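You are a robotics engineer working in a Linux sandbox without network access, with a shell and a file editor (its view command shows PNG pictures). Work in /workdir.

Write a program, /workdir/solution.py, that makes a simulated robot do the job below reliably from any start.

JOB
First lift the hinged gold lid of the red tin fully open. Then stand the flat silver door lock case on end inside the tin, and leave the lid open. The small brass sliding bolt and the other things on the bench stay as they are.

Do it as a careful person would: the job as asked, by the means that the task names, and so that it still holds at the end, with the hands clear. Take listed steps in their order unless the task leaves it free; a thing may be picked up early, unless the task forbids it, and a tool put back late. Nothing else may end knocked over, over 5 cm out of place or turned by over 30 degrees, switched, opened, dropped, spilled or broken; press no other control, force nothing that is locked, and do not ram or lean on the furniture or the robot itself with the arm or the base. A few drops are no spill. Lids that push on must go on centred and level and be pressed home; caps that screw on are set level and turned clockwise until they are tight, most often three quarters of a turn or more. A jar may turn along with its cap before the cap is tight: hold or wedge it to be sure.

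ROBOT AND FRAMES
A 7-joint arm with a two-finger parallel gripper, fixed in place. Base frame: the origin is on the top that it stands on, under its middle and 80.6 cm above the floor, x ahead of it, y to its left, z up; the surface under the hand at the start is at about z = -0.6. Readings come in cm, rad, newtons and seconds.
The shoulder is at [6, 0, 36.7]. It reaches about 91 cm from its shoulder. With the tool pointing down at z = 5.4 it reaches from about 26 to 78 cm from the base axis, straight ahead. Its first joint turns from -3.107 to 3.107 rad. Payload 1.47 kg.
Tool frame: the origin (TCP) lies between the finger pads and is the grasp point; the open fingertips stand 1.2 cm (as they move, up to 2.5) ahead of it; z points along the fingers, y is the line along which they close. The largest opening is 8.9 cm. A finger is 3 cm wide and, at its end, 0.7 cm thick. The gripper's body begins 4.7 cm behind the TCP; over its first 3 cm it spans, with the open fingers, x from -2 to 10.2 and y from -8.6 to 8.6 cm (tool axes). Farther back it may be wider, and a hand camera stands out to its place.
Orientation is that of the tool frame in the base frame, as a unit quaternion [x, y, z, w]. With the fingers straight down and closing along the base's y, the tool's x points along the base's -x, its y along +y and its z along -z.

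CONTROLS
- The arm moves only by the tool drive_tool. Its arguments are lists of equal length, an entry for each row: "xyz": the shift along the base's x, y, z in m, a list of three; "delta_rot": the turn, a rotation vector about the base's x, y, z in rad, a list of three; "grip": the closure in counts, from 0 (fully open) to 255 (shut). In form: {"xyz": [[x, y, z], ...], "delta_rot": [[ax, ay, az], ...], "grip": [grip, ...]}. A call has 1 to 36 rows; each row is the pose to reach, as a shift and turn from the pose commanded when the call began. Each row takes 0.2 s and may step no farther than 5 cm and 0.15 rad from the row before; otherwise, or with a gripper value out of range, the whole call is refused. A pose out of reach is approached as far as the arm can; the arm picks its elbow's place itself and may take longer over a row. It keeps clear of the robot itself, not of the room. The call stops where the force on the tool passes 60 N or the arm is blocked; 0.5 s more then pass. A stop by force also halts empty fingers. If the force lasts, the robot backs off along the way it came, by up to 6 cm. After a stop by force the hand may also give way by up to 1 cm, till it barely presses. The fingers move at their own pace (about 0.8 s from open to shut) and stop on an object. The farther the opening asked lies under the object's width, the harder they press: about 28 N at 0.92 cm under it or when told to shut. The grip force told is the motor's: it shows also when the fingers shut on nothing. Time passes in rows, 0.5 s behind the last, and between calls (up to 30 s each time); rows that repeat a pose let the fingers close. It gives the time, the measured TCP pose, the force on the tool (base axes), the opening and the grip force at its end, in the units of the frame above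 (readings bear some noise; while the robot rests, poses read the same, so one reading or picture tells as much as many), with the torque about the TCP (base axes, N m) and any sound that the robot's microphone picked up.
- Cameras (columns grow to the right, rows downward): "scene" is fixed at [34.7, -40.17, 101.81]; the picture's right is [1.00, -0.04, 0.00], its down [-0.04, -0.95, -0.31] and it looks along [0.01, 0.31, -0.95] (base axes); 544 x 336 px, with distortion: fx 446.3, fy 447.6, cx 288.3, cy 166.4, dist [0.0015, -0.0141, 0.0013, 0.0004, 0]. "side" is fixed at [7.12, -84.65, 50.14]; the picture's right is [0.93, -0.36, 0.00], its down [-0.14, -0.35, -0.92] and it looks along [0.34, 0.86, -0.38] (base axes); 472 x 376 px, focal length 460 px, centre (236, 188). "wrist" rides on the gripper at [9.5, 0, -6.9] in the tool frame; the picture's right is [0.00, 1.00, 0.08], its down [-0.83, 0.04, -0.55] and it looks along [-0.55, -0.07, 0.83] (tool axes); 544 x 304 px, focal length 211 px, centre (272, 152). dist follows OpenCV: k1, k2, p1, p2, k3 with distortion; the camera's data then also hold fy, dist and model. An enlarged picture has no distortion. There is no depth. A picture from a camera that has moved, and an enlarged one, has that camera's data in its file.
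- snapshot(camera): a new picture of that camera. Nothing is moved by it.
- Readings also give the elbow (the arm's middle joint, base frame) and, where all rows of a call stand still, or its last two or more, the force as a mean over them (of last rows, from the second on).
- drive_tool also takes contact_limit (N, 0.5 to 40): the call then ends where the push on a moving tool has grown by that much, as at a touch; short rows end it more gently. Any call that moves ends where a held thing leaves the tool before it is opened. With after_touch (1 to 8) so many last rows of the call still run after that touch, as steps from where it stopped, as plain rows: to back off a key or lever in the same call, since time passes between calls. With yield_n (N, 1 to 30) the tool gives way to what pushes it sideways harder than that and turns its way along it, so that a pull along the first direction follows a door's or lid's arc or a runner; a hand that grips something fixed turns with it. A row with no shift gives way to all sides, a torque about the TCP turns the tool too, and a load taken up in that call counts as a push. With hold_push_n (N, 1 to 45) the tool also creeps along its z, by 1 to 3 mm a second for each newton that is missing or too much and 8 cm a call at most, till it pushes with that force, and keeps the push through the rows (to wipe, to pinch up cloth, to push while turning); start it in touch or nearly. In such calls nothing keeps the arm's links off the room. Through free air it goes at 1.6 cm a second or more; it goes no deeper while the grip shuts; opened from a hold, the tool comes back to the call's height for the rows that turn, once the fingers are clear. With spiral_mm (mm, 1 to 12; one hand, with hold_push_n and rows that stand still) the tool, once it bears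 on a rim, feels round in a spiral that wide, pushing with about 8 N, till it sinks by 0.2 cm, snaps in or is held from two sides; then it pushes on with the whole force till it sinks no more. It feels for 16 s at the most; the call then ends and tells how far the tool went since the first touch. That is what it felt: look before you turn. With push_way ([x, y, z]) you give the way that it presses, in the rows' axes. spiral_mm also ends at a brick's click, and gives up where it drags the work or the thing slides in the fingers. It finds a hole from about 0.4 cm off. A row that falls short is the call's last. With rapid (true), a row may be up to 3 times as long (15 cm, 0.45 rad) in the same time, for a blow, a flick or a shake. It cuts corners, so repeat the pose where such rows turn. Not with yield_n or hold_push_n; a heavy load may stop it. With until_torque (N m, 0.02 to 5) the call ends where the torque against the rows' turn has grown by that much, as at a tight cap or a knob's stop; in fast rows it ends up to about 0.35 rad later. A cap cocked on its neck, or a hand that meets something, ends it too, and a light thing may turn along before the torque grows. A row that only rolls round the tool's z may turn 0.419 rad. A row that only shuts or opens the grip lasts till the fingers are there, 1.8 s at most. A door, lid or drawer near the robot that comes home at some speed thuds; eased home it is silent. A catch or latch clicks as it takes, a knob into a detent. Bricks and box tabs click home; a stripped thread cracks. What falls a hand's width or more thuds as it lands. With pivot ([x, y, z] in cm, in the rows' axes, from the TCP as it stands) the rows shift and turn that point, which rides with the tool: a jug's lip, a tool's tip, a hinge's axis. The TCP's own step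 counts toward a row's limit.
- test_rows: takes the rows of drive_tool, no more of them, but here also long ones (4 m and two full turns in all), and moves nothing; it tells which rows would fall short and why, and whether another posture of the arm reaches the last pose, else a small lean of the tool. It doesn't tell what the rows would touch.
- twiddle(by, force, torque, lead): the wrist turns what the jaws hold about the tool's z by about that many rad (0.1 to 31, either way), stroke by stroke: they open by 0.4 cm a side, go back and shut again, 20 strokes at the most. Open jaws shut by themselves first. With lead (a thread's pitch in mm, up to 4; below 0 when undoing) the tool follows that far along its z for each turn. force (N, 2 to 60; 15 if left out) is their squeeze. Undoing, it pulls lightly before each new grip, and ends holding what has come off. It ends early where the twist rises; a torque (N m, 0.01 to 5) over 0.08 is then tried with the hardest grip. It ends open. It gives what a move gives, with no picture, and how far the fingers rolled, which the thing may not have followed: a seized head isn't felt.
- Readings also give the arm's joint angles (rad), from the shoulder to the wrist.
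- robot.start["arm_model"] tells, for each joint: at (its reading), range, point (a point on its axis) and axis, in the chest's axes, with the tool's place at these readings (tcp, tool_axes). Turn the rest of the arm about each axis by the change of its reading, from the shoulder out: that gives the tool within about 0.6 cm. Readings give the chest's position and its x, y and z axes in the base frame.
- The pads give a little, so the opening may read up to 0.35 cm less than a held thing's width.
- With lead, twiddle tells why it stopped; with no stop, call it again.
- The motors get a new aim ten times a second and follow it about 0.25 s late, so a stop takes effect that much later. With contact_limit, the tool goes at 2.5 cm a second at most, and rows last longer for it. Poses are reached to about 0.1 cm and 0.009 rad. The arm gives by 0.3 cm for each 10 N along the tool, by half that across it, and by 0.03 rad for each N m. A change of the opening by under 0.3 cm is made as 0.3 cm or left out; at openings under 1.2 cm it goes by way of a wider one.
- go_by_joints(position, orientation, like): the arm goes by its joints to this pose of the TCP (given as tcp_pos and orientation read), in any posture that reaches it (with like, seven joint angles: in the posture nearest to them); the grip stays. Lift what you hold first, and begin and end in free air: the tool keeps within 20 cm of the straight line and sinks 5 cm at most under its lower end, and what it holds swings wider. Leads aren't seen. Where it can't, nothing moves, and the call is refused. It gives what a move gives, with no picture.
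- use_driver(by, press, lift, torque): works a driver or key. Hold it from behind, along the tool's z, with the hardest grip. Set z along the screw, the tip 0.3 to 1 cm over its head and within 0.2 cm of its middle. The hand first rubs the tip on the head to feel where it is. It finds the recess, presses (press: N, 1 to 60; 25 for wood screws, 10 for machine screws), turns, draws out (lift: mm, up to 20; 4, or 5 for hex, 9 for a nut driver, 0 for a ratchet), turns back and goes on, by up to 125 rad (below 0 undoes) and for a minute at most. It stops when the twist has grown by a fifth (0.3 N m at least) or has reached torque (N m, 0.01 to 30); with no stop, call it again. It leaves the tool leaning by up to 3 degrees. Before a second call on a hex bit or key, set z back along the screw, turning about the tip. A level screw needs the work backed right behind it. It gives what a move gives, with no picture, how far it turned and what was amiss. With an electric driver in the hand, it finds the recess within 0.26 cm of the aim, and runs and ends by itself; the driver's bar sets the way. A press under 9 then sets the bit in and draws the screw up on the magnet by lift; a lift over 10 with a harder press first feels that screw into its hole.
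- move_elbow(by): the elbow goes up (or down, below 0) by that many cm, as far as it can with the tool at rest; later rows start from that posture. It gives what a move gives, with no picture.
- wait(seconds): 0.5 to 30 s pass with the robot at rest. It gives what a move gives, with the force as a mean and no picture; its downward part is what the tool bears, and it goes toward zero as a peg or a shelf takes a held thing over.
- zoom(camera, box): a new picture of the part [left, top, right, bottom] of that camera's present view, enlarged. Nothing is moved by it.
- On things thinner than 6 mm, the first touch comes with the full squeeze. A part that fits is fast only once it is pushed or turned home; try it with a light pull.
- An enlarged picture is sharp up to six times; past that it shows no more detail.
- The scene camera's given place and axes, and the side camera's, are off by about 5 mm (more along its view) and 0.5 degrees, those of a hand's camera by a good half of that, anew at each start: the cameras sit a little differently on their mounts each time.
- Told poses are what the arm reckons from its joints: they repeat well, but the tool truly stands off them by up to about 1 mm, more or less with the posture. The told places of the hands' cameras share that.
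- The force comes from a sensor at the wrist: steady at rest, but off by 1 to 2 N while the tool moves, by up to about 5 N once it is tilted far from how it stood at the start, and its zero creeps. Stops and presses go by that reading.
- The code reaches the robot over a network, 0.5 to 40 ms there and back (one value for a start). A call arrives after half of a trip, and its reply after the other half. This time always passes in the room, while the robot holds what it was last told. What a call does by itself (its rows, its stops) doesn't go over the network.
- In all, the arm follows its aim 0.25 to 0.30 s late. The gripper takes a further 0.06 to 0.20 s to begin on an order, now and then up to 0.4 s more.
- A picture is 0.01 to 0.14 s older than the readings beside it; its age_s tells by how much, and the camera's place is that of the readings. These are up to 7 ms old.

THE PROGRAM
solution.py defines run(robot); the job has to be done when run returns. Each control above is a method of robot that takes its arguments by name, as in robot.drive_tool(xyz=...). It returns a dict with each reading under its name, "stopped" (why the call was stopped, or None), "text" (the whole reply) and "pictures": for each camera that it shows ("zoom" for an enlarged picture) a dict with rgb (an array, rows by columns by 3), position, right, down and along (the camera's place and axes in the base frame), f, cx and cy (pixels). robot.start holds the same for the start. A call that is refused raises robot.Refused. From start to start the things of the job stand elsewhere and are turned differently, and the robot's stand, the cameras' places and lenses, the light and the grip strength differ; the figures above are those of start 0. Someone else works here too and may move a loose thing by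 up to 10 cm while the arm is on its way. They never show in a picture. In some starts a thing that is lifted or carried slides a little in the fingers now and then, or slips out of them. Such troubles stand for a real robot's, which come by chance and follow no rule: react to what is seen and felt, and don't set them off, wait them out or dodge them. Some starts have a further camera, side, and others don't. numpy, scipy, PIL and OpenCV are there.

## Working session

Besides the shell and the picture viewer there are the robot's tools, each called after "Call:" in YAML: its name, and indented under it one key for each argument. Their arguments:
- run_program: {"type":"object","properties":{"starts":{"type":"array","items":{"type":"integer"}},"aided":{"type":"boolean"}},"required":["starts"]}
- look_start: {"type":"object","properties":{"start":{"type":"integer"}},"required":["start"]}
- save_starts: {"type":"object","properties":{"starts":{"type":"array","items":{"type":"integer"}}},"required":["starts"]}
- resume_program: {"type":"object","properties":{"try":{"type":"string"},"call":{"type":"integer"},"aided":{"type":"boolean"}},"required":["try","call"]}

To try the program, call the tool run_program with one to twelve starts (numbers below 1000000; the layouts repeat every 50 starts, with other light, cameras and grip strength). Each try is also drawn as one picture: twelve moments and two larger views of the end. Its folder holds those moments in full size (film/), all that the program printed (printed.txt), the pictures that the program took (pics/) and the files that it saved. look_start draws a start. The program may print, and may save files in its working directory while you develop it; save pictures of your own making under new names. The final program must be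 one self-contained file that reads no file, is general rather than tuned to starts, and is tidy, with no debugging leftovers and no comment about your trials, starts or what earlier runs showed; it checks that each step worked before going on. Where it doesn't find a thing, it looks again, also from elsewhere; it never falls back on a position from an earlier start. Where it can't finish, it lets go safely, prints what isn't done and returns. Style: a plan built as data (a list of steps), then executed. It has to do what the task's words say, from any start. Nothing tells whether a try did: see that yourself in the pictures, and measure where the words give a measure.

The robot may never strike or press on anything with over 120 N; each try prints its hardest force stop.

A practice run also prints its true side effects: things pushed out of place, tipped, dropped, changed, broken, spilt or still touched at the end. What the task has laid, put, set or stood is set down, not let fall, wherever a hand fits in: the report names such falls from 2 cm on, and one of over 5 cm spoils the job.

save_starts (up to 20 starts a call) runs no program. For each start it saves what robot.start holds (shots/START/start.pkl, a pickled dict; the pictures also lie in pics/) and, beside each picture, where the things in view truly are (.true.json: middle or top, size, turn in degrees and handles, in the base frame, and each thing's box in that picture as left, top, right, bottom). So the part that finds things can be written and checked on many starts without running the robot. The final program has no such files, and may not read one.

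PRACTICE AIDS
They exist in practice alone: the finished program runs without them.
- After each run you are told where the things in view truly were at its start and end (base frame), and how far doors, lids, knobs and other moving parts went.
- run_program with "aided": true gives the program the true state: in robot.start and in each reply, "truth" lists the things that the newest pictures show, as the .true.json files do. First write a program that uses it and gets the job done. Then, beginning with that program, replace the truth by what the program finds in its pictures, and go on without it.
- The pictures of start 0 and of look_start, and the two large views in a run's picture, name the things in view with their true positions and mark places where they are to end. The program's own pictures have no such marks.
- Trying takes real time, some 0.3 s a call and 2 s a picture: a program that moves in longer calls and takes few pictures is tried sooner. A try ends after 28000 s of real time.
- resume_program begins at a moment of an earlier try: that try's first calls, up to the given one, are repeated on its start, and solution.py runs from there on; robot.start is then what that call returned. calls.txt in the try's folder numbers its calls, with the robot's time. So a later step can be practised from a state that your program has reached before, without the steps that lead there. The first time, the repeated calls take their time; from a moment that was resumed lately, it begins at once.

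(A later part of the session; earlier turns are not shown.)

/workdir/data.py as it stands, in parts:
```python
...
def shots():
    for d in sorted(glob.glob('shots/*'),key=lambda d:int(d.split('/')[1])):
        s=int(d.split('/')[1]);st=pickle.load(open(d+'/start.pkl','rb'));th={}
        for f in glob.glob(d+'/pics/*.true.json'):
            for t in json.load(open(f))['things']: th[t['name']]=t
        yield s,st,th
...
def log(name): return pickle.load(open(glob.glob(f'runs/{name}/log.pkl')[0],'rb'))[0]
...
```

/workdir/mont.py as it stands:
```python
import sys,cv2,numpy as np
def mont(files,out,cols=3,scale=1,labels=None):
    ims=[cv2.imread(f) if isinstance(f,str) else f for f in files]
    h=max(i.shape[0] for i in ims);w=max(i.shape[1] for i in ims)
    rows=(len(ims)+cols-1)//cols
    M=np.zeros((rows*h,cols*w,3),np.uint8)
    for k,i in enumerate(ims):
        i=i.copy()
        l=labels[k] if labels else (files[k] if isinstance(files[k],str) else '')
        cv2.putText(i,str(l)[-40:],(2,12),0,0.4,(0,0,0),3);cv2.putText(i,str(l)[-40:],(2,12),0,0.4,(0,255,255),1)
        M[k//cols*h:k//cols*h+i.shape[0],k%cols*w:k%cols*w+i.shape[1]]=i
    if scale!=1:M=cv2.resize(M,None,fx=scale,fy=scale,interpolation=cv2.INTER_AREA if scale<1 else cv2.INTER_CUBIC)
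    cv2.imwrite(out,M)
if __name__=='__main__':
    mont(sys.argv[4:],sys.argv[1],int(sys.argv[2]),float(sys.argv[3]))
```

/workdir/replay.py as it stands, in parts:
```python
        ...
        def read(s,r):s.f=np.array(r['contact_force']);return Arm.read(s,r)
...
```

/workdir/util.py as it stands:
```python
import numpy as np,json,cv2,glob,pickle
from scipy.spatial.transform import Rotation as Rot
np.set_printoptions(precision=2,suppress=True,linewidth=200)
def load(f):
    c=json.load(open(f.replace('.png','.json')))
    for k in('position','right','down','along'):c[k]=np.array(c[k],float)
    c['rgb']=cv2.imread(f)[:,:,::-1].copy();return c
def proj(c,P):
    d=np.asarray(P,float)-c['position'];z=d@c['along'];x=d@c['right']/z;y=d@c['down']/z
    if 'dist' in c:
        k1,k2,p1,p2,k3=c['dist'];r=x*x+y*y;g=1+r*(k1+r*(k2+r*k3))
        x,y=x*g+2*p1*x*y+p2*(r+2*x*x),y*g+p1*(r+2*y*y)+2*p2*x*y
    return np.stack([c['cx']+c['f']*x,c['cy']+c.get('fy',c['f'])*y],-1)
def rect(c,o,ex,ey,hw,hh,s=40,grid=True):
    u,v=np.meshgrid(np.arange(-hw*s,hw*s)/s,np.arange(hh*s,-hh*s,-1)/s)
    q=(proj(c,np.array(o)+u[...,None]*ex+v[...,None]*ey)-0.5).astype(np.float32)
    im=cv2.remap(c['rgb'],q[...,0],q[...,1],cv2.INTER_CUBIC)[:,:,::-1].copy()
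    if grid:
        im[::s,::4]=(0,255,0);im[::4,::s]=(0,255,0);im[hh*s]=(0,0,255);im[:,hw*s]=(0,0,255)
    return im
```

```bash
cd /workdir && cat src/g_job.py
```

```text
# ---------------------------------------------------------------- looking

class Eyes:
    """Takes the pictures."""

    def __init__(self, arm):
        self.arm, self.robot = arm, arm.robot
        self.first = self.robot.start["pictures"]
        self.correction, self.is_checked = np.eye(4), False

    @staticmethod
    def view(picture, pose, screens=()):
        return View(picture["rgb"], pose, picture["f"], (picture["cx"], picture["cy"]), screens)

    def correct(self, motion):
        """The wrist camera truly sits where this motion in the tool frame takes it."""
        self.correction, self.arm.camera = motion @ self.correction, motion @ self.arm.camera

    def correct_by_fingers(self):
        pictures = [self.robot.snapshot(camera="wrist")["pictures"]["wrist"]]
        if abs(self.robot.start["finger_gap"] - self.arm.gap) < 0.1:
            pictures.append(self.first["wrist"])
        fit = fit_fingers([self.view(picture, self.arm.camera) for picture in pictures], self.arm.gap)
        if fit.share() < 0.25:
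            raise Trouble("the fingers do not show clearly")
        self.correct(shift(*-fit.state))

    def fixed(self):
        """Views of the fixed cameras, taken as enlargements because those have no distortion."""
        for name, first in self.first.items():
            if name != "wrist":
                picture = self.robot.zoom(camera=name, box=[0, 0, *first["rgb"].shape[1::-1]])["pictures"]["zoom"]
                yield self.view(picture, camera_pose(picture))

    def framing(self, points):
        """The box of the wrist picture that shows the points with a margin."""
        first = self.first["wrist"]
        local = apply(inverse(self.arm.pose @ self.arm.camera), points)
        pixels = (first["cx"], first["cy"]) + first["f"] * local[:, :2] / np.maximum(local[:, 2:], 1)
        whole = np.array(first["rgb"].shape[1::-1])
        size = whole * np.clip(((np.ptp(pixels, axis=0) + 50) / whole).max(), 0.55, 1)
        corner = np.clip((pixels.min(0) + pixels.max(0) - size) / 2, 0, whole - size)
        return [int(round(value)) for value in (*corner, *corner + size)]

    def wrist(self, around=None, screens=(), load_hides=True):
        """A view of the wrist camera, enlarged around some points if they are given."""
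        arm = self.arm
        arm.wait()
        if around is None:
            picture = self.robot.snapshot(camera="wrist")["pictures"]["wrist"]
        else:
            picture = self.robot.zoom(camera="wrist", box=self.framing(around))["pictures"]["zoom"]
        screens = [*screens, *Fingers(arm.pose, arm.gap).blocks()]
        if arm.load and load_hides:
            screens += Lock(arm.pose @ arm.load.pose, arm.load.scale).screens()
        return self.view(picture, arm.pose @ self.correction @ inverse(arm.pose) @ camera_pose(picture), screens)


# ---------------------------------------------------------------- the job

# Places on the bench to look at in a search: bearing from the shoulder in degrees, and distance.
LOOKOUTS = [(-30, 58), (15, 62), (-75, 52), (-30, 38), (-15, 78), (60, 55), (-55, 75), (-115, 50)]


class Job:
    """What is known of the bench, and the actions of the plan."""

    def __init__(self, robot):
        self.arm = Arm(robot)
        self.eyes = Eyes(self.arm)
        self.bench = 0.0
        self.tin, self.tin_is_seen = None, False
        self.full_swings = 0
        self.lock, self.lock_is_seen = None, False
        self.free_place = None
        self.way_out = None
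        self.neighbours = []
        self.pick = None
        self.setbacks = 0

    def obstacles(self, tin=None):
        tin = tin or self.tin
        if tin is None:
            return [level(self.bench + 2.2 * Tin.HEIGHT)]
        blocks = [*tin.blocks(), *self.neighbours, level(self.bench + (CLUTTER if self.arm.load else TALL))]
        return blocks if self.tin_is_seen else [*blocks, tin.sweep()]

    def begin(self, options):
        """Travel to the start of the best option that the arm can follow. After setbacks others come first."""
        options = deque(islice(options, 12))
        options.rotate(-3 * max(self.setbacks - 1, 0))
        for option in options:
            if self.arm.travel(option.joints, self.obstacles()) and self.arm.can_glide(option.path):
                return option
        raise Trouble("the hand finds no clear way there")

    def look_at(self, target, sights, tin=None):
        """Sights are (azimuth from the target's bearing, dip) in degrees, and distance."""
        bearing = self.arm.chain.bearing(target)
        sights = [(bearing + azimuth * DEG, dip * DEG, distance) for azimuth, dip, distance in sights]
        return self.arm.aim(target, sights, self.obstacles(tin))

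    def go_to_lookout(self, bearing, distance, dips=(55, 70, 85), rolls=(-20, 20, 160, 180, 200)):
        target = self.arm.chain.points[0] * (1, 1, 0) + apply(turn(Z, bearing * DEG), distance * X)
        return self.arm.aim(target, [(bearing * DEG, dip * DEG, 56) for dip in dips], self.obstacles(), rolls)

    def far_views(self):
        """Views of the bench from one place after another."""
        for lookout in LOOKOUTS:
            if self.go_to_lookout(*lookout):
                yield self.eyes.wrist()
                yield from self.eyes.fixed()

    def calibrate(self):
        """Find the wrist camera's shift from its told place by the fingers, and its tilt by turning it upside down."""
        lookout, views, tools = LOOKOUTS[self.setbacks], [], []
        self.go_to_lookout(*lookout, [65])
        self.eyes.correct_by_fingers()
        for rolls in ((140, 180, 220), (-20, 20)):
            if not self.go_to_lookout(*lookout, [65], rolls):
                raise Trouble("it cannot be turned round")
            views.append(self.eyes.wrist())
            tools.append(self.arm.pose)
        self.eyes.correct(fit_tilt(views, tools))
        self.eyes.is_checked = True

    # ---- the tin

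    def tin_guesses(self):
        if self.tin:
            yield self.tin
        for view in self.far_views():
            yield from spot_tins(view, self.bench)[:1]

    def find_tin(self):
        for guess in self.tin_guesses():
            corners = np.vstack([block.corners() for block in guess.blocks()])
            middle, distance = (corners.min(0) + corners.max(0)) / 2, 21 + 0.75 * np.ptp(corners[:, 2])
            sides = [[(side * azimuth, dip, distance) for azimuth, dip in ((60, 45), (45, 45), (25, 45), (45, 65))]
                     for side in (1, -1)]
            views = [self.eyes.wrist(corners, self.neighbours) for side in sides if self.look_at(middle, side, guess)]
            fit = fit_tin(views, guess.state, self.bench, self.tin) if len(views) >= (1 if self.tin else 2) else None
            if fit and fit.share() > 0.33:
                self.tin, self.tin_is_seen, self.bench = fit.thing, True, fit.state[2]
                return
        raise Trouble("it is nowhere to be seen")

    def tin_is_in_place(self):
        fit = Fit(Tin, self.tin.state, (0.2, 0.2, 0.1, 0.01, 0.003, 0.015), [self.eyes.wrist()]).refine(5)
        return fit.share() > 0.25 and np.linalg.norm((fit.state - self.tin.state)[:3]) < 0.6

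    def lid_is_open(self):
        """A lid that stops short time and again is at its stop. Till the hand is free again, less will do."""
        allowed = (20 if self.arm.load else 1 + 1.5 * self.full_swings) * DEG
        return self.tin is not None and self.tin.angle > Tin.FULLY_OPEN - allowed

    def swing_lid(self):
        arm, tin = self.arm, self.tin
        self.put_back()
        arm.jaws(4.5)
        stroke = self.begin(lid_strokes(arm, tin, self.neighbours))
        near, grasp, *arc = stroke.path[1:]
        self.tin_is_seen = False
        arm.jaws(stroke.opening)
        try:
            for pose in (near, grasp):
                if arm.feel(pose, step=0.5) > 0.3 or not self.tin_is_in_place():
                    raise Trouble("the lid is not where it was")
            arm.jaws(0)
            if not max(stroke.width - 0.4, 0.15) < arm.gap < stroke.width + 0.5:
                raise Trouble("the fingers missed the lid")
            stopped = arm.glide(arc, 1.5, 0.06)
            swung = np.linalg.norm(difference(grasp, arm.pose)[1])
            self.tin = Tin((*tin.state[:5], min(tin.angle + swung, Tin.FULLY_OPEN)))
            if stopped:
                raise Trouble("the swing was stopped")
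            self.full_swings += stroke.angle > Tin.FULLY_OPEN
            relaxed = tin.lid_pose(min(stroke.angle, Tin.FULLY_OPEN + OVERSWING / 2))
            arm.glide([relaxed @ inverse(tin.lid_pose(stroke.angle)) @ arc[-1]])
        finally:
            arm.jaws(stroke.opening)
            away = arm.pose @ shift(0, 0, -4)
            arm.glide([away, shift(0, 0, 6) @ away], 1.2)

    # ---- the lock on the bench

    def lock_guesses(self):
        if self.lock:
            yield np.append(self.lock.middle()[:2], self.bench)
        for view in self.far_views():
            yield from [fit.state[:3] for fit in spot_locks(view, self.bench)[:1] if fit.score() > 18]

    def lock_is_by_tin(self, distance):
        return self.lock is not None and np.linalg.norm(self.lock.middle()[:2] - self.tin.state[:2]) < distance

    def lock_stands_in_tin(self):
        return self.lock_is_seen and self.lock_is_by_tin(Tin.HALF) and abs(self.lock.pose[2, 0]) > np.cos(40 * DEG)

    def find_lock(self):
        lock = (self.pick and self.lock_is_by_tin(12) and self.seek_lock_in_tin()) or self.seek_lock_on_bench()
        if lock is None:
            raise Trouble("it is nowhere to be seen")
        if self.lock is None:
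            self.free_place = lock.near_end()
        self.lock, self.lock_is_seen = lock, True

    def seek_lock_in_tin(self):
        tin, views = self.tin, []
        mouth = apply(tin.pose, Tin.HEIGHT * tin.scale * Z)
        for side in (1, -1, 0.3):
            sights = [(tin.state[3] + np.pi + side * azimuth * DEG, dip * DEG, 26)
                      for azimuth, dip in ((35, 60), (70, 60), (50, 80), (100, 60), (130, 65), (160, 70))]
            if self.arm.aim(mouth, sights, self.obstacles()):
                views.append(self.eyes.wrist(ring(*mouth, 8, 8), tin.walls() + tin.lid()))
            if len(views) > 1:
                fit = fit_standing(views, tin, held_end(self.pick.load))
                if fit.share() > 0.33:
                    return fit.thing
        return None

    def seek_lock_on_bench(self):
        screens, bearing = self.tin.blocks(), self.arm.chain.bearing
        for guess in self.lock_guesses():
            if not self.look_at(guess, [(30, dip, 34) for dip in (80, 70, 60)] + [(0, 55, 42), (0, 80, 45)]):
                continue
            views = [self.eyes.wrist(ring(*guess, 14, 8), screens)]
            fits = spot_locks(views[0], self.bench)
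            if not fits or fits[0].share() < 0.25:
                continue
            place = fits[0].thing.middle()
            side = np.sign(wrap(bearing(place) - bearing(self.tin.state)))
            if self.look_at(place, [(side * azimuth, 50, 36) for azimuth in (10, 30, 50, -20)]):
                views.append(self.eyes.wrist(ring(*place, 16, 8), screens))
            flat = best_fit(Fit(fit.build, fit.state, (0.2, 0.2, 0.1, 0.02, 0.01), views) for fit in fits[:6])
            propped = fit_propped(views, Lock(flat.thing.pose, self.tin.scale))
            fit = propped if propped.score() > 1.15 * flat.score() else flat
            if fit.share() > 0.33:
                self.neighbours = find_carton(views, fit.thing, self.bench) or self.neighbours
                return fit.thing
        return None

    def lock_is_in_place(self):
        lock = self.lock
        build = partial(moved_lock, lock=lock, pivot=lock.pose)
        fit = Fit(build, np.zeros(6), (0.2, 0.2, 0.1, 0.003, 0.003, 0.015), [self.eyes.wrist()]).refine(5)
        return fit.share() > 0.3 and np.all(np.abs(fit.state[:3]) < np.add((0.5, 0.35, 0.7), 0.03 * self.setbacks))

    def make_room(self):
        """Draw the lock a little along: back to where it lay if it was moved, else away from what hinders."""
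        arm, lock = self.arm, self.lock
        if not 1.5 < np.linalg.norm((self.free_place - lock.near_end())[:2]) < 12:
            self.free_place = lock.near_end() + 1.3 * unit(self.way_out)
        way = (self.free_place - lock.near_end()) * (1, 1, 0)
        way /= max(np.linalg.norm(way) / 4, 1)
        self.way_out = None
        arm.jaws(2)
        drag = self.begin(lock_drags(arm, lock, way, self.tin, self.neighbours))
        _, near, seat, _, *away = drag.path
        self.lock_is_seen = False
        arm.jaws(drag.opening)
        try:
            if arm.feel(near, 0.5) > 0.3 or not self.lock_is_in_place():
                raise Trouble("the lock case is not where it was")
            arm.feel(seat, 0.15)
            arm.jaws(0)
            held = shift(0, 0, -drag.press) @ arm.pose
            arm.glide([held, shift(*way) @ held], 0.25, contact_limit=25)
            if self.lock_is_in_place():
                raise Trouble("the lock case did not follow the fingers")
        finally:
            arm.jaws(drag.opening)
            arm.glide([shift(0, 0, 2) @ arm.pose, *away], 1)

    def pick_lock(self):
        arm, lock = self.arm, self.lock
        picks = lock_picks(arm, lock, self.tin, self.neighbours)
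        if not picks:
            ways = np.array(ring(0, 0, 0, 1, 12))
            spots = lock.near_end() + ways
            room = np.minimum(clearance(spots[:, None], 0, self.neighbours + self.tin.blocks()), 10)
            self.way_out = ways[np.argmax(room - 0.5 * np.linalg.norm(spots, axis=1))]
            raise Trouble("there is no room for the hand")
        arm.jaws(lock.width + LOOSE)
        self.pick = pick = self.begin(picks)
        self.lock_is_seen = False
        try:
            self.come_down(pick)
        except Trouble:
            arm.glide([pose for pose in pick.path[::-1] if pose[2, 3] > arm.pose[2, 3]] or pick.path[:1], 1.2)
            raise
        arm.load = pick.load
        arm.glide(pick.lift[1:], 0.8)
        self.see_load()
        self.let_swing()

    def let_swing(self):
        """A lock that hangs in line with the fingers may ask too much reach. It swings on if the hand is tilted."""
        arm = self.arm
        while arm.pose[2, 2] < -0.4 and not lock_settings(arm, arm.load, self.tin, self.neighbours):
            tilted = shift(0, 0, 4) @ arm.pose @ turn(Y, 20 * DEG)
            if hand_clearance(tilted, arm.balls(), self.tin.blocks()) < 1 or arm.glide([tilted], swing=0.04):
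                break
            self.see_load()

    def come_down(self, pick):
        """Go down a pick's path till the fingers touch the bench, make sure that the lock is there, and grip it."""
        arm, lock = self.arm, self.lock
        entry, seat = pick.path[-1], pick.lift[0]
        bench = shift(0, 0, -HOVER - 0.6) @ entry
        for goal, step, allowed in ((pick.path[-3], 0.5, 0.3), (pick.path[-2], 0.3, 0.3), (bench, 0.15, 1.0)):
            blocked = arm.feel(goal, step) > allowed
            if not self.lock_is_in_place():
                raise Trouble("the lock case is not where it was")
            if blocked:
                along = lock.pose[:3, 0]
                self.way_out = np.cross(along, Z) * (arm.probe() @ along)
                raise Trouble("the hand came down on something")
        correction = shift(0, 0, arm.pose[2, 3] + HOVER - entry[2, 3])
        arm.glide([correction @ entry])
        if np.linalg.norm(difference(entry, seat)[1]) > DEG:
            arm.jaws(lock.width + SNUG)
            arm.feel(correction @ seat, limit=8)
        arm.jaws(0)
        if abs(arm.gap - lock.width) > 0.5:
            arm.jaws(lock.width + LOOSE)
            raise Trouble("the fingers missed the lock case")

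    # ---- the lock in the hand

    def see_load(self):
        """Measure how the lock sits in the fingers. Tells by how much it has slipped since the last time."""
        arm = self.arm
        fit = fit_held(self.eyes.wrist(load_hides=False), arm.pose, self.pick.load)
        if self.load_is_lost() or fit.share() < 0.3:
            raise Trouble("the lock case does not sit in the fingers as it should")
        before, arm.load = arm.load, Lock(inverse(arm.pose) @ fit.thing.pose, arm.load.scale)
        return np.linalg.norm(apply(arm.load.pose - before.pose, before.outline()), axis=1).max()

    def load_is_lost(self):
        return self.arm.load is not None and self.arm.gap < self.arm.load.width - 1

    def carry_lock(self):
        """Bring the lock over the tin, anew if it has slipped on the way. Gives the way to go on."""
        for _ in range(5):
            setting = self.begin(lock_settings(self.arm, self.arm.load, self.tin, self.neighbours))
            if self.see_load() < 0.5:
                return setting
        raise Trouble("the lock case keeps slipping")

    def stand_lock(self):
        arm = self.arm
        if self.setbacks % 4 == 3:
            self.put_back()
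            raise Trouble("the lock case needs a new grip")
        setting = self.carry_lock()
        top, above, near, seat = setting.path[[0, 2, -2, -1]]
        self.tin_is_seen = False
        try:
            if arm.feel(above, 0.5, limit=3) > 0.3 or not (self.setbacks or self.tin_is_in_place()):
                raise Trouble("the tin is not where it was")
            if arm.feel(near, limit=3) > 0.3 + self.setbacks / 2 or not self.tin_is_in_place():
                raise Trouble("the lock case did not go into the tin")
            arm.feel(shift(0, 0, 0 if setting.short else -0.6) @ seat, 0.08, limit=3)
            if self.load_is_lost():
                raise Trouble("the lock case slipped out")
        except Trouble:
            arm.glide([top], 0.8)
            raise
        self.let_go()
        over_rim, eased, *away = shift(0, 0, max(arm.pose[2, 3] - setting.retreat[0, 2, 3], 0)) @ setting.retreat
        arm.glide([over_rim], 0.2)
        arm.jaws(arm.asked_gap + LOOSE - SNUG)
        arm.glide([eased], 0.08)
        arm.glide(away, 1)

    def let_go(self):
        arm = self.arm
        arm.jaws(arm.gap + SNUG)
        self.lock, arm.load = Lock(arm.pose @ arm.load.pose, arm.load.scale), None

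    def put_back(self):
        """Lay a held lock down where it was picked up. If it droops and touches early, lay it over about its foot."""
        arm, pick = self.arm, self.pick
        if arm.load is None:
            return
        seat, length = pick.lift[0], 11.5 * arm.load.scale
        if not arm.travel(arm.chain.solve(pick.lift[-1:], pick.joints[None], 10)[0][0], self.obstacles()):
            raise Trouble("there is no way to put the lock case back")
        for pose in pick.lift[-2::-1]:
            if arm.feel(pose) > 0.3:
                break
        height = arm.pose[2, 3] - seat[2, 3]
        if height > 1.5:
            ahead, droops = unit(seat[:3, 2] * (1, 1, 0)), np.linspace(np.arcsin(min(height / length, 1)), 0, 6)
            arc = [shift(*length * ((1 - np.cos(droop)) * ahead + np.sin(droop) * Z)) @ seat for droop in droops]
            arm.glide(shift(0, 0, 2) @ [arm.pose, arc[0]], 0.5, contact_limit=10)
            arm.glide(arc, 0.4, contact_limit=25)
        self.let_go()
        arm.glide(shift(*difference(seat, arm.pose)[0]) @ pick.lift, 0.5, contact_limit=10)

    def take_stock(self):
        """After a setback: is the lock still in the hand?"""
        self.arm.wait()
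        if self.load_is_lost():
            self.lock = Lock(shift(*self.arm.pose[:2, 3], self.bench), self.lock.scale)
            self.arm.load, self.tin_is_seen = None, False


# ---------------------------------------------------------------- the plan

# A step is given up after so many tries, or so many setbacks.
Step = namedtuple("Step", "name act is_done tries setbacks")

PLAN = [
    Step("check the wrist camera", Job.calibrate, lambda job: job.eyes.is_checked, 4, 4),
    Step("find the red tin", Job.find_tin, lambda job: job.tin_is_seen, 24, 3),
    Step("find the lock case", Job.find_lock, lambda job: job.lock_is_seen or job.arm.load, 24, 3),
    Step("open the lid fully", Job.swing_lid, Job.lid_is_open, 12, 8),
    Step("make room beside the lock case", Job.make_room, lambda job: job.way_out is None, 8, 8),
    Step("pick up the lock case", Job.pick_lock, lambda job: job.arm.load or job.lock_stands_in_tin(), 14, 12),
    Step("stand the lock case in the tin", Job.stand_lock, Job.lock_stands_in_tin, 10, 8),
]


def run(robot):
    """Always works at the first step whose result does not hold, so what comes undone is done again."""
    job = Job(robot)
    tries, setbacks = Counter(), Counter()
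    while step := next((step for step in PLAN if not step.is_done(job)), None):
        if tries[step] == step.tries or setbacks[step] == step.setbacks:
            with suppress(Trouble, robot.Refused):
                job.put_back()
            print("Not done:", "; ".join(left.name for left in PLAN[PLAN.index(step):] if not left.is_done(job)))
            return
        tries[step] += 1
        job.setbacks = setbacks[step]
        try:
            step.act(job)
        except (Trouble, robot.Refused) as trouble:
            print(f"Could not {step.name}: {trouble}")
            setbacks[step] += 1
            job.take_stock()
    print("Done: the lid is open and the lock case stands in the tin.")
```

```bash
cd /workdir && cat dev_log.py data.py off4.py res.py brief.sh ed.py; cp -r src src_v6; ./mk.sh
```

```text
# ===== development wrapper: logs pictures, fits and (if aided) the truth; the job itself uses none of it
import pickle,traceback,sys,time
np.set_printoptions(precision=2,suppress=True,linewidth=200)
_run=run
def run(robot):
    log=[];th={};out=[];J=[];tag=['start'];T0=time.time();last={}
    def P(*a):out.append(' '.join(str(x) for x in a))
    def note(r,name):
        for t in r.get('truth') or []:th[t['name']]=t
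        A=J[0].arm if J else Arm(robot)
        f=sys._getframe();names=[]
        while f:names.append(f.f_code.co_name);f=f.f_back
        tg=next((n for n in names if hasattr(Job,n) and n!='__init__'),'start')
        for k,p in r['pictures'].items():log.append(dict(tag=tg,step=tag[0],cam=k,src=name,pic=p,tool=A.pose.copy(),gap=A.gap,truth=r.get('truth') or [],th=dict(th),load=A.load and (A.load.pose,A.load.scale),joints=A.joints.copy(),offset=J[0].eyes.correction if J else None,tin=J[0].tin.state if J and J[0].tin else None,lock=(J[0].lock.pose,J[0].lock.scale) if J and J[0].lock else None,nb=[(b.pose,b.half) for b in J[0].neighbours] if J else [],n=R.n if J else 0))
    class R:
        start=robot.start;Refused=robot.Refused;n=0
        def __getattr__(s,name):
            def call(**k):
                R.n+=1
                try:r=getattr(robot,name)(**k)
                except robot.Refused as e:P('  refused',name,str(e)[:40],J[0].arm.joints,np.array(k.get('like',0)));raise
                if name=='test_rows' and 'row' in str(r.get('would fall short')):P('  short',str(r.get('would fall short'))[:150])
                if r.get('stopped'):P('  stop#%d'%R.n,name,r['stopped'].replace('the force on the tool changed by as much as was asked','TOUCH'+' '*70)[8:90].strip(),r['tcp_pos'],r['contact_force'],r['ft_torque'])
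                if r.get('sound'):P('  sound',r['sound'])
                if name in('zoom','snapshot'):note(r,k['camera'])
                return r
            return call
    def wrap_(cls,name,after):
        f=getattr(cls,name) if cls else globals()[name]
        def g(*a,**k):
            r=f(*a,**k)
            try:after(r,*a)
            except Exception as e:P('  (%s)'%name,repr(e))
            return r
        setattr(cls,name,g) if cls else globals().__setitem__(name,g)
    def share(r,f):
        t=f.thing;o=''
        if sys._getframe(2).f_code.co_name=='<lambda>':return
        if isinstance(t,Tin) and 'spiced caddy lid' in th and 'lock case' in th:d=t.state-true_tin(th).state;d[3]=wrap(d[3]);o='err %s'%(d*[1,1,1,57,10,57])
        if isinstance(t,Lock) and 'lock case' in th:o='err %s s%.3f'%(apply(t.pose,(0,0,1.1*t.scale))-th['lock case']['centre'],t.scale-max(th['lock case']['size'])/15)
        P('  [%d]'%(len(log)-1),type(t).__name__,'%.2f/%.0f'%(r,sum(v.agreement(t)[1] for v in f.views)),f.state,o)
    wrap_(Job,'__init__',lambda r,j,*a:J.append(j));wrap_(Fit,'share',share)
    def begun(o,j,*a):
        if isinstance(o,Pick):
            g=inverse(j.lock.underside())@o.path[-1];u=inverse(j.lock.underside())@o.lift[0]
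            P(f"  end {np.sign(g[0,3]):.0f} dip {np.arcsin(abs(u[2,2]))/DEG:.0f} lean {np.arcsin(g[2,1])/DEG:.0f} swing {np.arcsin(u[0,1])/DEG:.0f} c{o.cost:.1f}")
        elif isinstance(o,Stroke):P('  width %.1f to %.0f c%.1f'%(o.width,o.angle/DEG,o.cost),(inverse(j.tin.lid_pose(j.tin.angle))@o.path[2])[:3,2])
        elif isinstance(o,Drag):P('  drag c%.1f open %.1f'%(o.cost,o.opening),o.path[0][:3,2],o.path[0][2,1].round(2),(o.path[4]-o.path[3])[:3,3])
        else:P('  c%.1f short %.1f'%(o.cost,o.short),(inverse(j.tin.pose)@o.path[-1])[:3,2])
    wrap_(Job,'begin',begun);wrap_(None,'fit_tilt',lambda r,*a:P('  tilt',difference(np.eye(4),r)[1]@J[0].arm.camera[:3,:3]/DEG));wrap_(Arm,'probe',lambda r,a:P('  probe',r));wrap_(Arm,'jaws',lambda r,a,g:g==0 and P('  gap',a.gap));wrap_(Arm,'feel',lambda r,a,*x:r>.2 and P('  left %.2f'%r))
    def stepper(s):
        def act(j):tag[0]=s.act.__name__;P(tag[0],'#%d'%R.n,'%.0fs'%(time.time()-T0));s.act(j)
        return s._replace(act=act)
    PLAN[:]=[stepper(s) for s in PLAN]
    import builtins
    globals()['print']=lambda *a:(P('>>',*a),builtins.print(*a))
    note(robot.start,'start')
    try:_run(R())
    except Exception:P(traceback.format_exc());builtins.print('CRASH',traceback.format_exc()[-300:])
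    finally:
        P('end #%d %.0fs'%(R.n,time.time()-T0));open('dev.txt','w').write('\n'.join(out)+'\n');pickle.dump((log,th),open('log.pkl','wb'))
import glob,json,pickle,time,sys,os
for f in sorted(glob.glob('src/[a-f]_*.py'))+['truth.py']:exec(open(f).read())
from mont import mont
from util import proj,rect
np.set_printoptions(precision=2,suppress=True,linewidth=200)
def shots():
    for d in sorted(glob.glob('shots/*'),key=lambda d:int(d.split('/')[1])):
        s=int(d.split('/')[1]);st=pickle.load(open(d+'/start.pkl','rb'));th={}
        for f in glob.glob(d+'/pics/*.true.json'):
            for t in json.load(open(f))['things']: th[t['name']]=t
        yield s,st,th
def logs(pat='runs/00[789]*'):
    for f in sorted(glob.glob(pat+'/log.pkl')):
        yield f.split('/')[1],pickle.load(open(f,'rb'))[0]
def arr(p): return {k:(np.array(v,float) if k in('position','right','down','along') else v) for k,v in p.items()}
def mkview(pic,tool=None,gap=None,fix=np.eye(4),screens=()):
    P=camera_pose(pic)
    if tool is not None:P=tool@fix@inverse(tool)@P
    return View(pic['rgb'],P,pic['f'],(pic['cx'],pic['cy']),(Fingers(tool,gap).blocks() if gap is not None else [])+list(screens))
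def draw(v,things,k=2,edges=False):
    im=v.rgb[:,:,::-1].copy()
    if edges:
        m=v.maps[:12].min(0);im//=3;im[m<.7]=(0,140,255);im[m==0]=255;im[(v.maps[RED]==0)&(m>.7),2]=120;im[(v.maps[BLUE]==0)&(m>.7),0]=200
    im=cv2.resize(im,None,fx=k,fy=k,interpolation=cv2.INTER_CUBIC)
    for t in things:
        M=Marks(v,t);px,la=M.pixels,M.layers;m=M.match(px,1.5)
        for p,l,g in zip(px,la,m):
            if l<12:cv2.circle(im,tuple((p*k).astype(int)),1,(0,255,0) if g>.5 else (255,0,255),-1)
    return im
def log(name): return pickle.load(open(glob.glob(f'runs/{name}/log.pkl')[0],'rb'))[0]
def eview(e,screens=(),fingers=True):
    P=camera_pose(e['pic'])
    w=e['src']=='wrist' or e['cam']=='wrist'
    if w and e['offset'] is not None:P=(shift(*e['tool'][:3,:3]@e['offset']) if e['offset'].ndim==1 else e['tool']@e['offset']@inverse(e['tool']))@P
    return View(e['pic']['rgb'],P,e['pic']['f'],(e['pic']['cx'],e['pic']['cy']),(Fingers(e['tool'],e['gap']).blocks() if w and fingers else [])+list(screens))
def eblocks(e): return [Block(p,-h,h) for p,h in e['nb']]
def earm(s,e=None):
    class r:start=pickle.load(open(f'shots/{s%50 if s%50<40 else 0}/start.pkl','rb'))
    A=Arm(r)
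    if e:
        A.pose,A.joints,A.gap=e['tool'],e['joints'],e['gap'];A.load=e['load'] and Lock(*e['load'])
    return A
exec(open('off1.py').read().split("if __name__")[0])
def foot(t,m=0):return ((t['centre'][0],t['centre'][1]),(t['size'][0]+2*m,t['size'][1]+2*m),t['yaw'])
def hit(a,b):return cv2.rotatedRectangleIntersection(a,b)[0]!=0
if sys.argv[1]=='moves':
  for name,l in logs('runs/0*'):
    L=[e['th']['lock case'] for e in l if 'th' in e and 'lock case' in e['th'] and not e.get('load')]
    for a,b in zip(L,L[1:]):
        d=np.array(b['centre'])-a['centre']
        if np.linalg.norm(d)>1.5 and abs(d[2])<2:print(name,turn(Z,-a['yaw']*DEG)[:3,:3]@d,b['yaw']-a['yaw'])
  sys.exit()
rng=np.random.default_rng(1)
lock_settings=lambda *a:[Setting(3,0,0,0,0)]
for s in map(int,sys.argv[1:]):
    A,th=layout(s);tin=true_tin(th);box=true_box(th);tin=Tin([*tin.state[:5],Tin.FULLY_OPEN]);o=[]
    others=[t for n,t in th.items() if 'size' in t and 'centre' in t and 'yaw' in t and not n.startswith('lock')]
    while len(o)<6:
        L=dict(th['lock case']);a=rng.uniform(0,6.28);d=rng.uniform(3,10)*np.array([np.cos(a),np.sin(a),0]);L['centre']=L['centre']+d;L['yaw']+=rng.uniform(-1,1)*float(os.environ.get('YAW',0))
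        if any(hit(foot(L,.3),foot(t)) for t in others):continue
        lock=true_lock({'lock case':L})
        if box and box[0].distance(apply(lock.pose,lock.outline())).min()<.3:continue
        P=lock_picks(A,lock,tin,box)
        o.append('%.0f'%P[0].cost if P else 'NO(r%.0f,box%.1f,tin%.1f)'%(np.linalg.norm(lock.pose[:2,3]-(6,0)),box[0].distance(apply(lock.pose,(-5,2.6,1))) if box else 99,tin.body().distance(apply(lock.pose,(-5,-2.6,1)))))
    print(s,*o,flush=True,end=' | ')
exec(open('data.py').read())
import re
for d in sorted(glob.glob(f'runs/{sys.argv[1]}_*'),key=lambda d:int(d.split('start')[1])):
    T=open(d+'/dev.txt').read().split('\n');L=[x for x in T if ' Lock ' in x][-1]
    st=np.array(re.search(r'/\d+ \[(.*?)\]',L).group(1).split(),float)
    sh=lambda k:[float(x.split()[2].split('/')[0]) for x in T if f' {k} ' in x]
    print(d[5:],'lean %.0f'%(np.hypot(*st[3:5])/DEG) if len(st)==6 else '--',' '.join(x.split()[0][0]+x.split()[0].split('_')[-1][0] for x in T if re.match(r'[a-z_]+ #',x)),'| min share tin %.2f lock %.2f'%(min(sh('Tin')),min(sh('Lock'))),'carton',sh('Carton'),'short',[x.split()[2] for x in T if ' short ' in x and x.startswith('  c')][-1:],'ref',sum('refused' in x for x in T),T[-2].split()[-1])
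#!/bin/sh
# brief.sh RUN : dev log from the first pick on, shortened
sed -n '/^pick_lock/,$p' runs/$1/dev.txt | grep -v Carton | sed -e 's/ s-\?0\.[0-9]*$//' -e 's/  */ /g' -e 's/\[ /[/g' -e 's/drive_tool in //' -e 's/\(Tin [0-9.\/]*\) .*/\1/' | tr '\n' ';' | sed 's/;\([a-z>]\)/\n\1/g' | cut -c1-${2:-900}; echo
import glob
def rep(a,b,n=1):
    hit=[f for f in glob.glob('src/*.py') if a in open(f).read()]
    assert len(hit)==1,(hit,a[:70])
    s=open(hit[0]).read();assert s.count(a)==n,(s.count(a),a[:70])
    open(hit[0],'w').write(s.replace(a,b))
def span(a,z,b):
    "replace from a up to (not including) z; z=None: to the end"
    hit=[f for f in glob.glob('src/*.py') if a in open(f).read()]
    assert len(hit)==1,(hit,a[:70])
    s=open(hit[0]).read();assert s.count(a)==1,a
    i=s.index(a);j=len(s) if z is None else s.index(z,i+1)
    open(hit[0],'w').write(s[:i]+b+s[j:])
```

Call:
run_program:
  starts: [46]

```text
start 46: the program ran to its end; ended at 142 s after 109 calls; force stops 0; side effects: none; picture: runs/042_start46/film.png
truly, at the start (base frame, cm): spiced caddy lid middle [28.2, -45.3, 11.6], turned to 14.8 degrees (shut 0.0, open 105.0); lock case middle [43.9, -48.4, 0.4], turned -54.0 degrees; inside of the spiced caddy top [28.1, -45.3, -0.4], turned -95.0 degrees; spiced tea caddy middle [28.1, -45.3, 4.7], turned -95.0 degrees; digital caliper middle [12.7, -32.5, -0.1], turned -96.0 degrees; caliper jaw middle [14.6, -26.5, 0.1], slid to -0.0 (shut 0.0, open 11.0); blue clamp jaw middle [25.4, -27.0, 0.4], slid to -3.64 (shut -3.6, open 11.4)
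truly, at the end (base frame, cm): spiced caddy lid middle [34.0, -45.7, 14.4], turned to 105.0 degrees (shut 0.0, open 105.0); lock case middle [43.9, -48.4, 0.4], turned -54.0 degrees; inside of the spiced caddy top [28.2, -45.3, -0.4], turned -94.0 degrees; gauge fence middle [32.8, -22.3, 1.6], slid to 0.0 (shut 0.0, open 8.6); pencil gauge middle [33.0, -19.1, 1.5], turned -93.0 degrees; strap hinge leaf middle [40.5, -21.7, -0.4], turned to -0.0 degrees (shut 0.0, open 175.0); grinding disc middle [52.7, -40.5, 9.0], turned -31.0 degrees; bolt knob middle [34.4, -36.9, 0.6], slid to -0.0 (shut 0.0, open 2.9); strap hinge middle [43.1, -14.8, -0.4], turned -110.0 degrees; blue clamp jaw middle [25.4, -27.0, 0.4], slid to -3.64 (shut -3.6, open 11.4); barrel bolt middle [34.7, -37.3, 0.3], turned -49.0 degrees; sliding clamp middle [24.2, -28.6, 0.4], turned -93.0 degrees; steel butt hinge leaf middle [42.1, -9.9, -0.4], turned to -0.0 degrees (shut 0.0, open 175.0); masking film roll middle [59.7, -13.4, 6.2], turned -93.0 degrees; large screw box middle [53.7, -42.5, 4.1], turned -53.0 degrees; spiced tea caddy middle [28.2, -45.3, 4.7], turned -94.0 degrees
truly, parts that move: spiced caddy lid turns from 0 (shut) to 105 (open) degrees: 14.8 at the start, 14.8 to 105 on the way, 105 at the end; caliper jaw slides from 0 (shut) to 110 (open) mm: -0 at the start, -0 to -0 on the way, -0 at the end; blue clamp jaw slides from -36 (shut) to 114 (open) mm: -36.4 at the start, -36.4 to -36.4 on the way, -36.4 at the end; bolt knob slides from 0 (shut) to 29 (open) mm: -0 at the start, -0 to -0 on the way, -0 at the end; gauge fence slides from 0 (shut) to 86 (open) mm: 0 at the start, 0 to 0 on the way, 0 at the end; strap hinge leaf turns from 0 (shut) to 175 (open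) degrees: -0 at the start, -0 to -0 on the way, -0 at the end; steel butt hinge leaf turns from 0 (shut) to 175 (open) degrees: -0 at the start, -0 to -0 on the way, -0 at the end; bevel tongue turns from 0 (shut) to 90 (open) degrees: 0 at the start, 0 to 0 on the way, 0 at the end
Could not pick up the lock case: there is no room for the hand
Could not make room beside the lock case: the hand finds no clear way there
Could not pick up the lock case: there is no room for the hand
Could not make room beside the lock case: the hand finds no clear way there
Could not pick up the lock case: there is no room for the hand
Could not make room beside the lock case: the hand finds no clear way there
Could not pick up the lock case: there is no room for the hand
Could not make room beside the lock case: the hand finds no clear way there
Could not pick up the lock case: there is no room for the hand
Could not make room beside the lock case: the hand finds no clear way there
Could not pick up the lock case: there is no room for the hand
Could not make room beside the lock case: the hand finds no clear way there
Could not pick up the lock case: there is no room for the hand
Could not make room beside the lock case: the hand finds no clear way there
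Could not pick up the lock case: there is no room for the hand
Could not make room beside the lock case: the hand finds no clear way there
Could not pick up the lock case: there is no room for the hand
Not done: make room beside the lock case; pick up the lock case; stand the lock case in the tin
```

Call:
save_starts:
  starts: [40,41,42,43,44,45,46,47,48,49,96,146]

```text
shots/40: start.pkl, pics/000_scene.true.json, pics/000_wrist.true.json, pics/000_side.true.json
shots/41: start.pkl, pics/000_scene.true.json, pics/000_wrist.true.json, pics/000_side.true.json
shots/42: start.pkl, pics/000_scene.true.json, pics/000_wrist.true.json, pics/000_side.true.json
shots/43: start.pkl, pics/000_scene.true.json, pics/000_wrist.true.json, pics/000_side.true.json
shots/44: start.pkl, pics/000_scene.true.json, pics/000_wrist.true.json, pics/000_side.true.json
shots/45: start.pkl, pics/000_scene.true.json, pics/000_wrist.true.json, pics/000_side.true.json
shots/46: start.pkl, pics/000_scene.true.json, pics/000_wrist.true.json, pics/000_side.true.json
shots/47: start.pkl, pics/000_scene.true.json, pics/000_wrist.true.json, pics/000_side.true.json
shots/48: start.pkl, pics/000_scene.true.json, pics/000_wrist.true.json, pics/000_side.true.json
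shots/49: start.pkl, pics/000_scene.true.json, pics/000_wrist.true.json, pics/000_side.true.json
shots/96: start.pkl, pics/000_scene.true.json, pics/000_wrist.true.json, pics/000_side.true.json
shots/146: start.pkl, pics/000_scene.true.json, pics/000_wrist.true.json, pics/000_side.true.json
```

```bash
cd /workdir && head -40 runs/042_start46/dev.txt; cat off1.py truth.py; cat > t46.py <<'E'
exec(open('data.py').read())
for s,st,th in shots():
    if s%50==46:
        for n in ('spiced tea caddy','spiced caddy lid','lock case','large screw box'):
            if n in th: print(s,n,{k:v for k,v in th[n].items() if k in('centre','size','yaw')})
l=log('042_start46')
for i,e in enumerate(l): print(i,e['tag'],e['step'],e['cam'])
e=l[-1];print(e['tin'],e['lock'],e['nb'])
E
python t46.py
```

```text
calibrate #0 0s
  [3] Fingers 0.65/28 [ 0.02 -0.19 -0.05] 
  tilt [-0.02 -0.    0.  ]
find_tin #17 20s
  [8] Tin 0.50/195 [ 28.19 -45.31  -0.53   3.06   0.93   0.25] 
find_lock #35 42s
  [10] Lock 0.46/67 [ 43.91 -48.39  -0.53   5.33   0.93] 
  [11] Lock 0.43/129 [ 43.94 -48.38  -0.49   5.33   0.93] 
  [11] Carton 0.53/135 [ 53.7  -42.44  -0.54   2.22  16.69  13.15   9.57] 
swing_lid #53 73s
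  width 0.6 to 108 c1.3 [-1.  0.  0.]
  [12] Tin 0.43/107 [ 28.12 -45.26  -0.55   3.06   0.93   0.25] 
  [13] Tin 0.41/99 [ 28.16 -45.27  -0.56   3.06   0.93   0.25] 
  gap 0.77
find_tin #71 113s
  [15] Tin 0.51/212 [ 28.35 -45.22  -0.53   3.06   0.93   1.84] 
pick_lock #84 129s
>> Could not pick up the lock case: there is no room for the hand
make_room #85 132s
>> Could not make room beside the lock case: the hand finds no clear way there
pick_lock #87 135s
>> Could not pick up the lock case: there is no room for the hand
make_room #88 136s
>> Could not make room beside the lock case: the hand finds no clear way there
pick_lock #90 138s
>> Could not pick up the lock case: there is no room for the hand
make_room #91 140s
>> Could not make room beside the lock case: the hand finds no clear way there
pick_lock #93 142s
>> Could not pick up the lock case: there is no room for the hand
make_room #94 144s
>> Could not make room beside the lock case: the hand finds no clear way there
pick_lock #96 147s
>> Could not pick up the lock case: there is no room for the hand
make_room #97 148s
>> Could not make room beside the lock case: the hand finds no clear way there
pick_lock #99 150s
>> Could not pick up the lock case: there is no room for the hand
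make_room #100 152s
>> Could not make room beside the lock case: the hand finds no clear way there
exec(open('data.py').read())
def layout(s):
    class r:start=pickle.load(open(f'shots/{s}/start.pkl','rb'))
    th={}
    for f in glob.glob(f'shots/{s}/pics/*.true.json'):
        for t in json.load(open(f))['things']: th[t['name']]=t
    for f in sorted(glob.glob(f'runs/*_start{s}/log.pkl'))[-1:]:
        for e in pickle.load(open(f,'rb'))[0]:
            for t in e['truth']: th.setdefault(t['name'],t)
    return Arm(r),th
def pinfo(p,lock):
    g=inverse(lock.pose)@p.path[-1];u=inverse(lock.pose)@p.lift[0]
    return f"end {np.sign(g[0,3]):.0f} dip {np.arcsin(abs(u[2,2]))/DEG:.0f} lean {np.arcsin(g[2,1])/DEG:.0f} swing {np.arcsin(u[0,1])/DEG:.0f} slant {np.linalg.norm((p.path[0]-p.path[-1])[:2,3]):.0f} {np.linalg.norm((p.lift[0]-p.lift[-1])[:2,3]):.0f} c{p.cost:.1f}"
if __name__=='__main__':
  for s in [int(a) for a in sys.argv[1:]] or range(40):
    A,th=layout(s);tin=true_tin(th);lock=true_lock(th);box=true_box(th)
    tin=Tin([*tin.state[:5],Tin.FULLY_OPEN]);t1=time.time()
    P=lock_picks(A,lock,tin,box)
    print(s,'box' if box else '',pinfo(P[0],lock) if P else 'NOPICK',len(P),'%.1f'%(time.time()-t1))
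def true_tin(th):
    T=th['spiced caddy lid'];s=max(th['lock case']['size'])/15;fr=np.cross(Z,unit(T['axis']))
    p=np.array(T['pivot'])+fr*4.7*s-Z*11.7*s
    return Tin([*p,np.arctan2(fr[1],fr[0]),s,T['now']*DEG])
def true_lock(th):
    L=th['lock case'];s=L['size'][0]/15
    return Lock(shift(*L['centre'][:2],(L['foot_top_z'][0]+L['centre'][2]-1.1*s)/2)@turn(Z,L['yaw']*DEG),s)
def true_box(th):
    B=th.get('large screw box')
    if not B:return []
    h=np.array(B['size'])/2
    return [Block(shift(*B['centre'])@turn(Z,B['yaw']*DEG),-h,h+(0,0,.6))]
46 spiced tea caddy {'centre': [28.1, -45.3, 4.7], 'size': [8.3, 8.3, 10.7], 'yaw': -95.0}
46 spiced caddy lid {'centre': [28.2, -45.3, 11.6]}
46 lock case {'centre': [43.9, -48.4, 0.4], 'size': [13.9, 4.9, 2.0], 'yaw': -54.0}
96 spiced caddy lid {'centre': [28.2, -45.3, 11.6]}
96 lock case {'centre': [43.9, -48.4, 0.4], 'size': [13.9, 4.9, 2.0], 'yaw': -54.0}
146 spiced tea caddy {'centre': [28.1, -45.3, 4.7], 'size': [8.3, 8.3, 10.7], 'yaw': -95.0}
146 spiced caddy lid {'centre': [28.2, -45.3, 11.6]}
146 lock case {'centre': [43.9, -48.4, 0.4], 'size': [13.9, 4.9, 2.0], 'yaw': -54.0}
0 start start scene
1 start start wrist
2 start start side
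3 calibrate calibrate wrist
4 calibrate calibrate wrist
5 calibrate calibrate wrist
6 far_views find_tin wrist
7 find_tin find_tin zoom
8 find_tin find_tin zoom
9 far_views find_lock wrist
10 seek_lock_on_bench find_lock zoom
11 seek_lock_on_bench find_lock zoom
12 tin_is_in_place swing_lid wrist
13 tin_is_in_place swing_lid wrist
14 find_tin find_tin zoom
15 find_tin find_tin zoom
[ 28.19 -45.31  -0.53   3.06   0.93   1.83] (array([[  0.58,   0.81,   0.  ,  43.94],
       [ -0.81,   0.58,   0.  , -48.38],
       [  0.  ,   0.  ,   1.  ,  -0.49],
       [  0.  ,   0.  ,   0.  ,   1.  ]]), np.float64(0.9274194038854869)) [(array([[ -0.6 ,  -0.8 ,   0.  ,  53.7 ],
       [  0.8 ,  -0.6 ,   0.  , -42.44],
       [  0.  ,   0.  ,   1.  ,   4.44],
       [  0.  ,   0.  ,   0.  ,   1.  ]]), array([8.55, 6.78, 4.98]))]
```

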